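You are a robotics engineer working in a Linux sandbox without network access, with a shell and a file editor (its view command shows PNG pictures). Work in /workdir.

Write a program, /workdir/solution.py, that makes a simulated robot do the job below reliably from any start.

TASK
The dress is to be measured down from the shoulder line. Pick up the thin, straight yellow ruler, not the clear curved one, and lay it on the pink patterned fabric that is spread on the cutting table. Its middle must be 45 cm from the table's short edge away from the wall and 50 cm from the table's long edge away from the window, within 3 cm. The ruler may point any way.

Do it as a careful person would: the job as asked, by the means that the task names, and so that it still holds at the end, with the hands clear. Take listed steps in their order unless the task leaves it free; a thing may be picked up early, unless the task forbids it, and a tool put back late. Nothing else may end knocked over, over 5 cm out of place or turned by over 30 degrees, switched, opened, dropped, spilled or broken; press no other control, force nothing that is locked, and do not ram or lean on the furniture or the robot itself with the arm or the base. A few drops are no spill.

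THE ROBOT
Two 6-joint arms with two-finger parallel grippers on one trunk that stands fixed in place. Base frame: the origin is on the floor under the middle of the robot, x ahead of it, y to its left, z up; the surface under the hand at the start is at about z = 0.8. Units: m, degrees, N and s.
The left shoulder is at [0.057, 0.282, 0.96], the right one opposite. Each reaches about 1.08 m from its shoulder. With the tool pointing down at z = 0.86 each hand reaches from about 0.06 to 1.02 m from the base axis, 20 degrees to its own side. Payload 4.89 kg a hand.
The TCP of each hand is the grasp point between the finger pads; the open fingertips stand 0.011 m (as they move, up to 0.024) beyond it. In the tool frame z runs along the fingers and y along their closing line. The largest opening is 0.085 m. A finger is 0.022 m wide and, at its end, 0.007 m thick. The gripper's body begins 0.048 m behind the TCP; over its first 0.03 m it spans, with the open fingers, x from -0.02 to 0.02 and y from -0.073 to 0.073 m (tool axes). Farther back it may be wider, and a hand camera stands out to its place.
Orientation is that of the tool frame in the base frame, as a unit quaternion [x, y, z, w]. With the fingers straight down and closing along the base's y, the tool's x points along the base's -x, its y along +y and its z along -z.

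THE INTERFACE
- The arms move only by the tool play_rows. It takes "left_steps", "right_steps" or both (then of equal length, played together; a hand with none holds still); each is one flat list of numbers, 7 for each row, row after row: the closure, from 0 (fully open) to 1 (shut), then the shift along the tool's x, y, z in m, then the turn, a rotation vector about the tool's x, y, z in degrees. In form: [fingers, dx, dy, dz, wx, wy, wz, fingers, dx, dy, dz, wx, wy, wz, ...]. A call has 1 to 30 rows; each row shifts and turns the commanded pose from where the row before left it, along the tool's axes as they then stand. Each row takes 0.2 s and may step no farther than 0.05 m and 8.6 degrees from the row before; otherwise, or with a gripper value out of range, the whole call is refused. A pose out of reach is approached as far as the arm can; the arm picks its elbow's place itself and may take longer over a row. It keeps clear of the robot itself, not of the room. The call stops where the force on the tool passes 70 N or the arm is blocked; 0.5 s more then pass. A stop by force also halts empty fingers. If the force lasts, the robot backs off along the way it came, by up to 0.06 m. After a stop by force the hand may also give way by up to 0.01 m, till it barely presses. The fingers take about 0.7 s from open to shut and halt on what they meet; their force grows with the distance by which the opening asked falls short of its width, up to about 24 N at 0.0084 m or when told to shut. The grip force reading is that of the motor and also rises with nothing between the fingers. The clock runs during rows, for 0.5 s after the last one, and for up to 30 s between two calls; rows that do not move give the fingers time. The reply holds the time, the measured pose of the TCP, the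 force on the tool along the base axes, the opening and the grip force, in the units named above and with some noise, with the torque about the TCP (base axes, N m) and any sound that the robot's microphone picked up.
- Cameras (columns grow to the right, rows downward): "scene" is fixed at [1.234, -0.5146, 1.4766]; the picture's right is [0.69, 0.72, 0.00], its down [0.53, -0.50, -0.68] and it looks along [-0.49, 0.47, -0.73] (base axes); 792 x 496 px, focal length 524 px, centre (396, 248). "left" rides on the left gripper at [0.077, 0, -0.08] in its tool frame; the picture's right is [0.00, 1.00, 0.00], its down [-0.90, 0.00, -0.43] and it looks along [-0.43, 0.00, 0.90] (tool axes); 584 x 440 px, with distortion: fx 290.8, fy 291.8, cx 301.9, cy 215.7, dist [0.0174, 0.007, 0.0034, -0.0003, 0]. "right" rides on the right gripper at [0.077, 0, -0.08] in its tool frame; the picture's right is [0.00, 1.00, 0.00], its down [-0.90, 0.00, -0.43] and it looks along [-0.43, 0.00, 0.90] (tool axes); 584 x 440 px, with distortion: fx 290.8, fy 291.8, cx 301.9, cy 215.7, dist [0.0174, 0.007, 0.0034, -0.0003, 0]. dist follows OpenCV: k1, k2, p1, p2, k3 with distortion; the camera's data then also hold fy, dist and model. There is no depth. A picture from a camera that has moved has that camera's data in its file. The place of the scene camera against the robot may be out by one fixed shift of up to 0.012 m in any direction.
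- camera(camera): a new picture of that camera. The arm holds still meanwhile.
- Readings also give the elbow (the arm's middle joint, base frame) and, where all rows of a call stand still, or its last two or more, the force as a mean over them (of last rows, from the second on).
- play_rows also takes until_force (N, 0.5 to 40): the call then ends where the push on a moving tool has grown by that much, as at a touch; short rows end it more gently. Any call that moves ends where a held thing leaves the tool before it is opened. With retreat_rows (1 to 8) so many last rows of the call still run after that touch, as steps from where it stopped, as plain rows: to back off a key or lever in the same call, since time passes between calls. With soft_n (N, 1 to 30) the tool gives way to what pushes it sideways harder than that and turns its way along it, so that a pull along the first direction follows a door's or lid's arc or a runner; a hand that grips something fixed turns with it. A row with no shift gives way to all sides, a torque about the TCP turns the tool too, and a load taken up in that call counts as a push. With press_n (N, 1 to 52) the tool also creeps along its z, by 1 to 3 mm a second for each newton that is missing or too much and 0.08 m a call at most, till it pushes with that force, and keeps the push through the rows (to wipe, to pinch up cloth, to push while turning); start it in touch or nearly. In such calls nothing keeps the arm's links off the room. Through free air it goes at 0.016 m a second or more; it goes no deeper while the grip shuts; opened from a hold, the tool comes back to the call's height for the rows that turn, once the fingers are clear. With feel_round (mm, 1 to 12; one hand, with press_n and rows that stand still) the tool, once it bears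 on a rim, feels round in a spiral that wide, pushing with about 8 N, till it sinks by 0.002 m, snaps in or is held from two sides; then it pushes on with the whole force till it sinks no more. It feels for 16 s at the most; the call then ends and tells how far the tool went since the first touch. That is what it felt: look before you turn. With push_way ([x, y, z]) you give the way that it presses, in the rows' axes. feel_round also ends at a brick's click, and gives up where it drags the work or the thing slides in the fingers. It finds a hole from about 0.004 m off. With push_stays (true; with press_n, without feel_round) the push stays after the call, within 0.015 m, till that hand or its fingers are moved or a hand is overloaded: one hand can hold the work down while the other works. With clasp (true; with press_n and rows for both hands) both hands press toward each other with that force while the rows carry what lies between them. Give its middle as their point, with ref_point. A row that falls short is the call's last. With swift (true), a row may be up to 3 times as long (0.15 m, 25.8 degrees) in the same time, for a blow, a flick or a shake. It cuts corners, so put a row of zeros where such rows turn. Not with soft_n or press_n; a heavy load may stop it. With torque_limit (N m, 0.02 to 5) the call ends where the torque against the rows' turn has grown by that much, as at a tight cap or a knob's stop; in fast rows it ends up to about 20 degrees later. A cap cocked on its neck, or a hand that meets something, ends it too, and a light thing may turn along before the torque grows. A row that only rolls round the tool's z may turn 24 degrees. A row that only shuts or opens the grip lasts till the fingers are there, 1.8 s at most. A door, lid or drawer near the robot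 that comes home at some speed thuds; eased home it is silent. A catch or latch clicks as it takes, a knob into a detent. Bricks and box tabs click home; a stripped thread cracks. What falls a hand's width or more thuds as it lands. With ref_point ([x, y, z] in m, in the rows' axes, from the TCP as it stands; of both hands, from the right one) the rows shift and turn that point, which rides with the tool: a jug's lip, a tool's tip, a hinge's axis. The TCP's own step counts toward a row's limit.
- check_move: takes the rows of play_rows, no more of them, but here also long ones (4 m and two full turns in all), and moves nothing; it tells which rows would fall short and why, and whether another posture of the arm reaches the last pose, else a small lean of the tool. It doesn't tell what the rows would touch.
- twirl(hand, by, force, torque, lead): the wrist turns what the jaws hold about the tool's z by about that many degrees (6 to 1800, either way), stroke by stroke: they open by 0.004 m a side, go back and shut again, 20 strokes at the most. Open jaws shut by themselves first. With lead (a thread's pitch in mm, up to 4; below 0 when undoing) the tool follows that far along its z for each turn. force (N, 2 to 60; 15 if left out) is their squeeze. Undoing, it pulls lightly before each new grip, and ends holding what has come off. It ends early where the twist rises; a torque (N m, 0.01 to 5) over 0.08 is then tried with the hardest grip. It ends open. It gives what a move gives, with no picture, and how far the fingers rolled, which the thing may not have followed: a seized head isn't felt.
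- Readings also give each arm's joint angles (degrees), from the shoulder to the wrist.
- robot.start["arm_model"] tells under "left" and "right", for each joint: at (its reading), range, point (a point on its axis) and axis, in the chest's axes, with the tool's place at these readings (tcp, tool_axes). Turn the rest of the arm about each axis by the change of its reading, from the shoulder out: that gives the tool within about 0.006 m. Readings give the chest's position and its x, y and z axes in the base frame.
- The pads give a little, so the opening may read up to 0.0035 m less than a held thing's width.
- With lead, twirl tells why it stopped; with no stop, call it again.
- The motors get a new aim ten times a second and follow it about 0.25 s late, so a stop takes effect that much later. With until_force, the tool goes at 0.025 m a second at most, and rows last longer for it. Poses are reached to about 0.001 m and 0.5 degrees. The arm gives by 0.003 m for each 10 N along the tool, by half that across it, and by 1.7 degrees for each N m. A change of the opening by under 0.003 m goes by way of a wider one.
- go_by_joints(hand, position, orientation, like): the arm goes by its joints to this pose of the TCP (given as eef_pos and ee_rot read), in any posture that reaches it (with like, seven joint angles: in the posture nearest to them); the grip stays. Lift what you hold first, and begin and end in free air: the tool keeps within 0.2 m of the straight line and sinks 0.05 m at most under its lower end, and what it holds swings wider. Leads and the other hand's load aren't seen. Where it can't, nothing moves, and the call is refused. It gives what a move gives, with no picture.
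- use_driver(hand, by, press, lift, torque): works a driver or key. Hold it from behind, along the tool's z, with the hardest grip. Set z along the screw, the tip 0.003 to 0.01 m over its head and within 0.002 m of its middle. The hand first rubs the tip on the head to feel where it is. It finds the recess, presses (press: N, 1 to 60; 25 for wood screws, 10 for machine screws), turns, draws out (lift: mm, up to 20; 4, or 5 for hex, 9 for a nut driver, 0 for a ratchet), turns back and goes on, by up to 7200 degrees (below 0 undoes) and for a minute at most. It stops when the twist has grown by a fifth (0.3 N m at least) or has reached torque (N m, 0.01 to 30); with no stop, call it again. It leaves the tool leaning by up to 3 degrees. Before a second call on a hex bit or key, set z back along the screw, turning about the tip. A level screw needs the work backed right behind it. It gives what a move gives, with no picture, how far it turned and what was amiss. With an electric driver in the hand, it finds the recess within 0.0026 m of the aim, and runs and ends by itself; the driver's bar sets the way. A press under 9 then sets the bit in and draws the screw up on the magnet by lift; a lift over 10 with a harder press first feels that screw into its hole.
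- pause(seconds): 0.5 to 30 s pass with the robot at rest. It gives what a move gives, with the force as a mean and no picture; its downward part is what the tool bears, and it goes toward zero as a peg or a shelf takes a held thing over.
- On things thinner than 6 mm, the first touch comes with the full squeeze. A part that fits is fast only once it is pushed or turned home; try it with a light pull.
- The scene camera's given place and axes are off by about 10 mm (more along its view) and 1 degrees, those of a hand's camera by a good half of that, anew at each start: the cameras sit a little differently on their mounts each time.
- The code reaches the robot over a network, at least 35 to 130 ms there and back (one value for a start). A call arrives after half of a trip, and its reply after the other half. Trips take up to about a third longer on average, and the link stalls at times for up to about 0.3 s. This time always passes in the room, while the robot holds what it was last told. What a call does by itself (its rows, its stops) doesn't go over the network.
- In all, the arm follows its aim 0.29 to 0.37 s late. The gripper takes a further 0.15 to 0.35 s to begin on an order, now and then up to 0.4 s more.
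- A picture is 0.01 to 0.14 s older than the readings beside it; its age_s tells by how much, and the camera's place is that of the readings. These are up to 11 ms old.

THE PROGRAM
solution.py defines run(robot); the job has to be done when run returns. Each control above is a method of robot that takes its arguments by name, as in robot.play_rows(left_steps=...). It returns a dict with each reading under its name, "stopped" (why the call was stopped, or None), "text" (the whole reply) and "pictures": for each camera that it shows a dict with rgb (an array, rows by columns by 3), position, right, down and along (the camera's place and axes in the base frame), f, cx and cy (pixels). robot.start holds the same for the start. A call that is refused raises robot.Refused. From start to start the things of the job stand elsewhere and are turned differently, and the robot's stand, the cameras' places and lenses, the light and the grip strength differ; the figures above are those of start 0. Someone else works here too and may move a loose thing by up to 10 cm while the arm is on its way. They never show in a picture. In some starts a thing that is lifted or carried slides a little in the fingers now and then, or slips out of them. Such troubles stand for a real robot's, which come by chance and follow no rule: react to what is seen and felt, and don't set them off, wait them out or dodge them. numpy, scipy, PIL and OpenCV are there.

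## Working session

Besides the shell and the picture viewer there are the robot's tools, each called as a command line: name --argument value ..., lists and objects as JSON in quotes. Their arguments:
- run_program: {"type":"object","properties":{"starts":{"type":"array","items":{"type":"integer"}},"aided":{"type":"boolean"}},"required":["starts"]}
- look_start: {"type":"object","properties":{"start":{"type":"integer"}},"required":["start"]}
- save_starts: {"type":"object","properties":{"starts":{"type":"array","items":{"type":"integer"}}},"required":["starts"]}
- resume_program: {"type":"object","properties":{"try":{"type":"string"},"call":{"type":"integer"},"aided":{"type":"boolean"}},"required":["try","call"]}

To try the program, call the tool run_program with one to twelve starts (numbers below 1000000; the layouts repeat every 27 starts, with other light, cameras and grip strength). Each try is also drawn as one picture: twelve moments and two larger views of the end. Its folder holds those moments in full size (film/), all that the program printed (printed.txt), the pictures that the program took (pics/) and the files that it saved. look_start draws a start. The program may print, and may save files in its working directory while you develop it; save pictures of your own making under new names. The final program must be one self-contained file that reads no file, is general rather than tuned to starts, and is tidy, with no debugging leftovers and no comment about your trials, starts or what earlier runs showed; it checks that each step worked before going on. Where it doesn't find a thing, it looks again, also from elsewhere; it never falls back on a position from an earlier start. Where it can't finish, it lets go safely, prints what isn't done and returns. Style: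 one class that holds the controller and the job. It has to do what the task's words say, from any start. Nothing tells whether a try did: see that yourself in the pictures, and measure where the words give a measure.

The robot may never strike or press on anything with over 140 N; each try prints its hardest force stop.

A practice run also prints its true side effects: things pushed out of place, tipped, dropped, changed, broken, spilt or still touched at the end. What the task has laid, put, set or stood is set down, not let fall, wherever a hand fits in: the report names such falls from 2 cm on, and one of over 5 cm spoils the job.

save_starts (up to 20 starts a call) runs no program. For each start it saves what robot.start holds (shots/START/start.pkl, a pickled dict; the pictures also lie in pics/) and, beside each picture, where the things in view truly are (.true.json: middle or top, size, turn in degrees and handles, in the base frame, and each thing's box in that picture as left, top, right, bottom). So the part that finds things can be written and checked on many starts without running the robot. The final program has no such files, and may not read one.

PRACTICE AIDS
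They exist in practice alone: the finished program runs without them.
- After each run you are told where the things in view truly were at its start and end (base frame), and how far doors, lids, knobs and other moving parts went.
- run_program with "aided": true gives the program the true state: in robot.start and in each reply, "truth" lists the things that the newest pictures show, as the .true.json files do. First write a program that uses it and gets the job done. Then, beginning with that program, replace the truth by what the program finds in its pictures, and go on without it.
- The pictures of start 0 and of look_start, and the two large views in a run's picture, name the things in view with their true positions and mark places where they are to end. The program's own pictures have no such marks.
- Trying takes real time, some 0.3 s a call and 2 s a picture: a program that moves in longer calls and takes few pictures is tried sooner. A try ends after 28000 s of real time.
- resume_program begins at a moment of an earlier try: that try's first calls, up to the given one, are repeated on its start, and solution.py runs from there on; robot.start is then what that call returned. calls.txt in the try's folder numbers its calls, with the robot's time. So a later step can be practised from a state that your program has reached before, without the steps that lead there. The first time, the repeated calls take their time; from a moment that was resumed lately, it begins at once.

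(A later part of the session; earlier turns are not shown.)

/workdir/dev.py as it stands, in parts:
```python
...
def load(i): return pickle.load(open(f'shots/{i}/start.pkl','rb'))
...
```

```bash
cd /workdir; ls runs/003_start0 runs/003_start0/pics; grep -E '^[0-9]+\.[0-9] |^shot' runs/003_start0/printed.txt | cut -c1-230 | head -40;  grep -E '^[0-9]+\.[0-9] |^shot' runs/003_start3/printed.txt | cut -c1-200 | grep shot | head -16
```

```text
runs/003_start0:
calls.txt
film
film.png
pics
printed.txt
shots.pkl
solution.py

runs/003_start0/pics:
000_left.json
000_left.png
000_right.json
000_right.png
000_scene.json
000_scene.png
002_left.json
002_left.png
003_right.json
003_right.png
005_left.json
005_left.png
006_right.json
006_right.png
009_left.json
009_left.png
010_right.json
010_right.png
012_left.json
012_left.png
013_right.json
013_right.png
016_left.json
016_left.png
017_right.json
017_right.png
019_left.json
019_left.png
020_right.json
020_right.png
023_scene.json
023_scene.png
025_right.json
025_right.png
028_right.json
028_right.png
030_right.json
030_right.png
035_right.json
035_right.png
038_right.json
038_right.png
039_scene.json
039_scene.png
041_right.json
041_right.png
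046_right.json
046_right.png
050_right.json
050_right.png
051_scene.json
051_scene.png
2.1 left [0.5  0.25 1.17] [0.4991, 0.25, 1.1712] F [0.1, -0.3, -0.2] M [0.01, -0.02, 0.02] gap 0.0851 0.0 [4.6, -5.4, 0.0, 91.0, 85.7, 90.0, 4.6] None []
2.1 right [ 0.5  -0.25  1.17] [0.4994, -0.2498, 1.1689] F [-1.3, 0.2, 0.5] M [-0.01, -0.01, -0.02] gap 0.0851 0.1 [4.7, -5.3, 0.0, 91.3, 86.0, 90.0, 4.7] None []
shot left s0 [([0.953, -0.197, 0.801], -45.0, 0)]
shot right s0 [([0.953, -0.197, 0.801], -45.0, 0)]
4.7 left [0.55 0.3  1.15] [0.5507, 0.3005, 1.1477] F [-0.8, -0.4, 0.8] M [0.02, 0.0, 0.0] gap 0.0851 0.0 [-1.8, -0.5, 0.0, 89.7, 88.9, 89.8, -71.9] None []
4.7 right [ 0.55 -0.3   1.15] [0.5507, -0.3001, 1.1514] F [-0.3, -0.1, -0.2] M [0.01, -0.01, 0.02] gap 0.0851 0.0 [-1.7, -0.6, 0.0, 89.4, 88.7, 89.9, -71.8] None []
shot left s1 [([0.953, -0.197, 0.801], -45.0, 0)]
shot right s1 [([0.953, -0.197, 0.801], -45.0, 0)]
7.3 left [0.7  0.3  1.12] [0.7015, 0.3008, 1.1205] F [-0.5, 0.2, 0.6] M [0.03, 0.01, -0.01] gap 0.0851 0.1 [-1.3, 20.0, 0.0, 69.6, 89.8, 89.9, -141.5] None []
7.3 right [ 0.7  -0.3   1.12] [0.6996, -0.3009, 1.1187] F [0.1, -0.1, 0.5] M [-0.02, 0.01, 0.0] gap 0.0851 0.0 [-1.3, 20.0, 0.0, 69.7, 89.6, 90.2, -141.3] None []
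shot left s2 [([0.953, -0.197, 0.801], -45.0, 0)]
shot right s2 [([0.953, -0.197, 0.801], -45.0, 0)]
11.7 left [0.65 0.25 1.15] [0.649, 0.2501, 1.1516] F [1.0, 0.0, -0.1] M [0.02, -0.01, 0.0] gap 0.0851 0.0 [3.2, 28.3, 0.0, 50.1, 58.6, 89.3, 3.3] None []
11.7 right [ 0.65 -0.25  1.15] [0.6506, -0.2495, 1.1505] F [0.9, -0.4, 0.9] M [0.01, 0.02, -0.02] gap 0.0851 0.0 [3.1, 28.5, 0.0, 50.0, 58.6, 88.9, 3.0] None []
shot left s3 [([0.953, -0.197, 0.801], -45.0, 0)]
shot right s3 [([0.953, -0.197, 0.801], -45.0, 0)]
14.4 left [0.6 0.2 1.1] [0.5988, 0.1989, 1.1001] F [-0.2, -0.2, 0.0] M [-0.02, -0.01, -0.03] gap 0.0851 0.0 [9.0, 10.4, 0.0, 84.8, 95.2, 89.9, 79.0] None []
14.4 right [ 0.6 -0.2  1.1] [0.5999, -0.2009, 1.1015] F [-0.3, -0.6, 0.2] M [0.0, 0.01, 0.01] gap 0.0851 0.0 [8.8, 10.3, 0.0, 84.8, 95.3, 90.0, 79.0] None []
shot left s4 [([0.953, -0.197, 0.801], -45.0, 0)]
shot right s4 [([0.953, -0.197, 0.801], -45.0, 0)]
17.0 left [0.72 0.2  1.08] [0.72, 0.2, 1.0797] F [-0.5, 0.4, 0.2] M [0.02, 0.01, 0.0] gap 0.0851 0.0 [7.2, 26.9, 0.0, 65.7, 92.3, 89.8, 147.2] None []
17.0 right [ 0.72 -0.2   1.08] [0.7186, -0.199, 1.0774] F [-0.7, 0.4, -0.1] M [0.02, -0.05, 0.0] gap 0.0851 0.0 [7.4, 26.8, 0.0, 66.0, 92.5, 90.0, 147.3] None []
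shot left s5 [([0.953, -0.197, 0.801], -45.0, 0)]
shot right s5 [([0.953, -0.197, 0.801], -45.0, 0)]
21.4 left [0.5  0.42 1.1 ] [0.5005, 0.4194, 1.0992] F [-0.1, 0.2, 0.0] M [-0.05, 0.02, 0.01] gap 0.0851 0.2 [-17.7, -9.8, 0.0, 105.4, 95.9, 89.9, -17.8] None []
21.4 right [ 0.6 -0.3  1.1] [0.6014, -0.2999, 1.0991] F [0.5, -0.1, -0.3] M [0.0, 0.02, 0.02] gap 0.0851 0.0 [-1.5, 6.4, 0.0, 89.6, 96.2, 90.0, -1.9] None []
shot scene pre [([0.953, -0.197, 0.801], -45.0, 0)]
25.2 right [ 0.8611 -0.1051  1.04  ] [0.862, -0.106, 1.0416] F [-0.2, 1.2, -0.2] M [0.0, 0.02, 0.01] gap 0.0851 0.1 [14.8, 55.3, 0.0, 24.6, 84.9, 98.5, 59.5] None []
shot right over [([0.953, -0.197, 0.801], -45.0, 0)]
27.9 right [ 0.9189 -0.1629  0.885 ] [0.9176, -0.1642, 0.8846] F [1.4, -0.5, -0.8] M [-0.01, 0.0, 0.04] gap 0.0542 0.0 [13.0, 59.4, 0.0, 43.7, 115.1, 108.8, 56.2] None []
shot right hover [([0.953, -0.197, 0.801], -45.0, 0)]
29.1 right [ 0.9189 -0.1629  0.837 ] [0.919, -0.1629, 0.8373] F [0.6, 0.1, 0.2] M [-0.02, 0.0, -0.04] gap 0.0542 0.1 [13.0, 62.1, 0.0, 45.4, 119.4, 108.3, 55.7] None []
shot right low [([0.953, -0.197, 0.801], -45.0, 0)]
33.5 right [ 0.9189 -0.1629  0.815 ] [0.9197, -0.1607, 0.823] F [-0.5, -0.3, 0.5] M [0.02, 0.01, 0.0] gap 0.0542 0.0 [13.1, 63.2, 0.0, 45.4, 120.5, 108.3, 55.9] stopped in row 19 (right hand): the force on the tool changed by as m
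34.6 right grip [0.9197, -0.1608, 0.823] F [0.2, 0.2, 0.3] M [0.0, 0.01, 0.03] gap 0.0542 0.2 [13.1, 63.2, 0.0, 45.4, 120.5, 108.3, 55.9] None []
37.3 right grip [0.9193, -0.1608, 0.8255] F [0.0, -0.1, 5.6] M [-0.05, 0.06, 0.04] gap 0.0338 23.6 [13.1, 62.9, 0.0, 45.6, 120.6, 108.5, 56.0] None []
shot right grasp [([0.954, -0.196, 0.801], -45.0, 0)]
39.0 right [ 0.9189 -0.1629  0.865 ] [0.9187, -0.1631, 0.8618] F [0.4, 0.8, 0.4] M [0.04, 0.0, 0.0] gap 0.0338 24.2 [13.0, 60.7, 0.0, 44.6, 117.2, 108.4, 55.9] None []
shot right lift [([0.953, -0.198, 0.837], -45.0, 0)]
shot scene lift [([0.953, -0.198, 0.838], -46.0, 0)]
shot left s0 [([0.817, 0.033, 0.801], -90.0, 0)]
shot right s0 [([0.817, 0.033, 0.801], -90.0, 0)]
shot left s1 [([0.817, 0.033, 0.801], -90.0, 0)]
shot right s1 [([0.817, 0.033, 0.801], -90.0, 0)]
shot left s2 [([0.817, 0.033, 0.801], -90.0, 0)]
shot right s2 [([0.817, 0.033, 0.801], -90.0, 0)]
shot left s3 [([0.817, 0.033, 0.801], -90.0, 0)]
shot right s3 [([0.817, 0.033, 0.801], -90.0, 0)]
shot left s4 [([0.817, 0.033, 0.801], -90.0, 0)]
shot right s4 [([0.817, 0.033, 0.801], -90.0, 0)]
shot left s5 [([0.817, 0.033, 0.801], -90.0, 0)]
shot right s5 [([0.817, 0.033, 0.801], -90.0, 0)]
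shot scene pre [([0.817, 0.033, 0.801], -90.0, 0)]
shot right over [([0.817, 0.033, 0.801], -90.0, 0)]
shot right hover [([0.817, 0.033, 0.801], -90.0, 0)]
shot right low [([0.817, 0.033, 0.801], -90.0, 0)]
```

View /workdir/runs/003_start0/film.png

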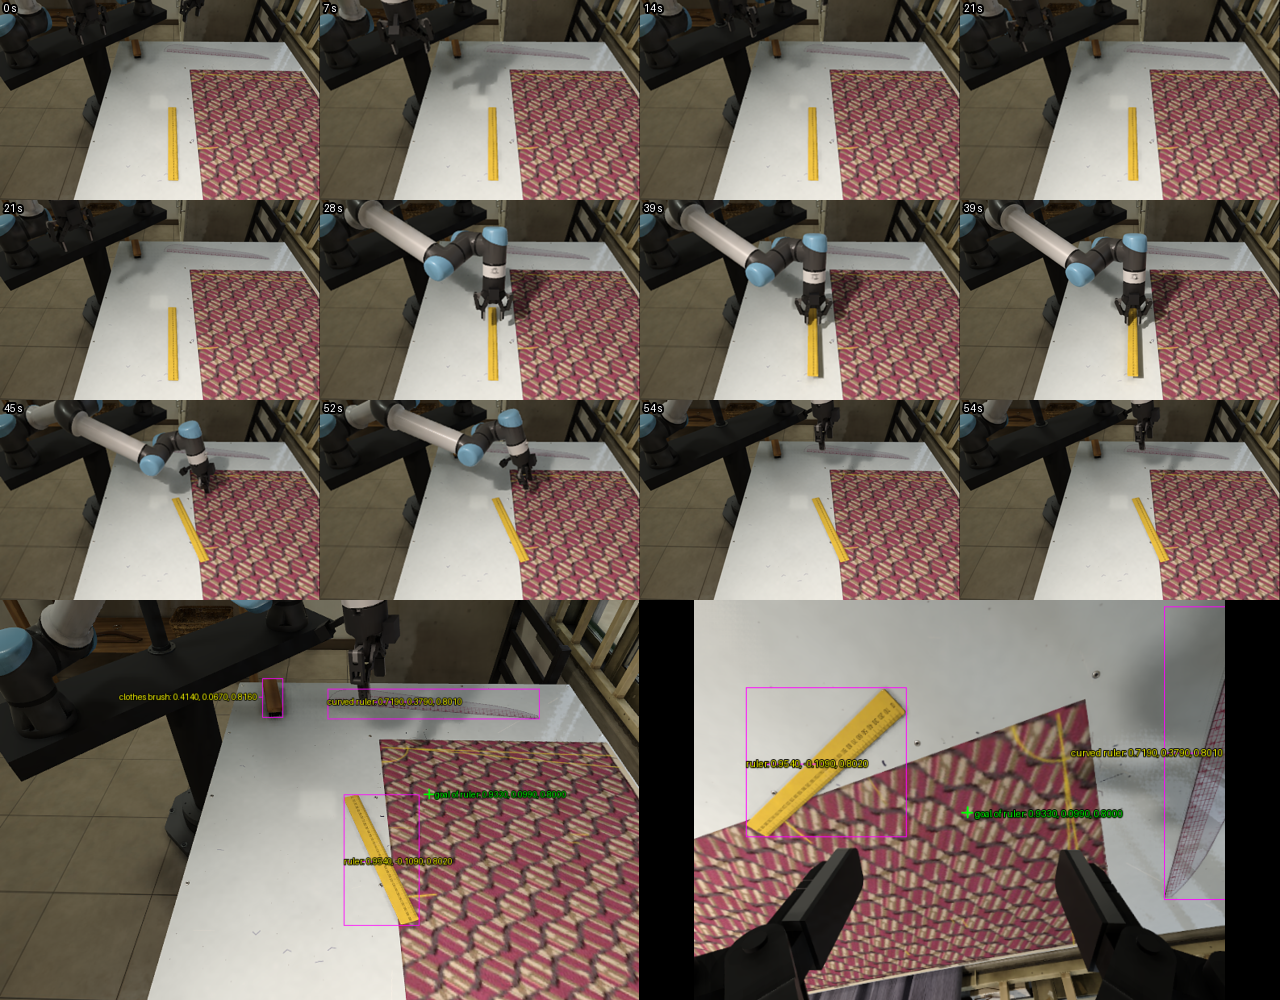

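```bash
cd /workdir; grep -E '^[0-9]+\.[0-9] |^shot' runs/003_start3/printed.txt | cut -c1-260 | sed -n 28,38p; python3 - <<'E'
from dev import *
for i in (0,3):
    S=pickle.load(open(f'runs/003_start{i}/shots.pkl','rb'))
    ims=[]
    for s in S:
        if s['cam']=='scene': continue
        im=cv2.resize(s['pic']['rgb'],None,fx=.62,fy=.62,interpolation=cv2.INTER_AREA); cv2.putText(im,s['cam']+' '+s['tag'],(5,18),0,.55,(0,255,0),1); ims.append(im)
    Image.fromarray(np.vstack([np.hstack(ims[k:k+4]) for k in range(0,20,4)])).save(f'pics/e{i}.png')
E
```

```text
26.5 right [0.817 0.163 1.04 ] [0.7599, 0.0478, 1.0524] F [0.8, -0.2, -0.5] M [0.0, 0.03, 0.01] gap 0.0853 0.2 [26.8, 63.7, 0.0, 4.1, 65.8, 97.6, 94.3] None []
shot right over [([0.817, 0.033, 0.801], -90.0, 0)]
28.5 right [0.817  0.0812 0.885 ] [0.7669, 0.0504, 1.0275] F [0.1, 0.1, 0.4] M [0.01, 0.02, 0.0] gap 0.0542 0.1 [27.3, 66.1, 0.0, 3.2, 66.6, 99.5, 98.1] None []
shot right hover [([0.817, 0.033, 0.801], -90.0, 0)]
29.8 right [0.817  0.0812 0.837 ] [0.7752, 0.0551, 0.9903] F [0.7, 0.1, -0.1] M [0.02, 0.01, 0.02] gap 0.0542 0.1 [27.8, 66.9, 0.0, 7.3, 70.9, 101.5, 102.3] None []
shot right low [([0.817, 0.033, 0.801], -90.0, 0)]
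66.8 right [0.817  0.0812 0.815 ] [0.7947, 0.0682, 0.8439] F [0.2, -0.5, 0.5] M [-0.04, 0.01, -0.03] gap 0.0539 0.0 [29.5, 80.6, 0.0, 1.3, 75.1, 106.9, 116.1] None []
68.0 right grip [0.7947, 0.0682, 0.844] F [-0.2, 0.0, 0.6] M [0.02, -0.01, 0.01] gap 0.0539 0.1 [29.5, 80.5, 0.0, 1.3, 75.1, 106.9, 116.1] None []
71.0 right grip [0.7952, 0.0685, 0.8435] F [1.0, -0.1, 0.6] M [-0.01, 0.0, 0.01] gap 0.0 22.7 [29.5, 79.8, 0.0, 2.9, 76.2, 107.1, 116.2] None []
shot right grasp [([0.741, 0.086, 0.801], -95.0, 0)]
72.1 right [0.817  0.0812 0.865 ] [0.7952, 0.0685, 0.8434] F [0.0, -0.5, -0.1] M [0.01, -0.02, 0.02] gap 0.0 22.3 [29.5, 79.8, 0.0, 2.9, 76.2, 107.1, 116.2] None []
```

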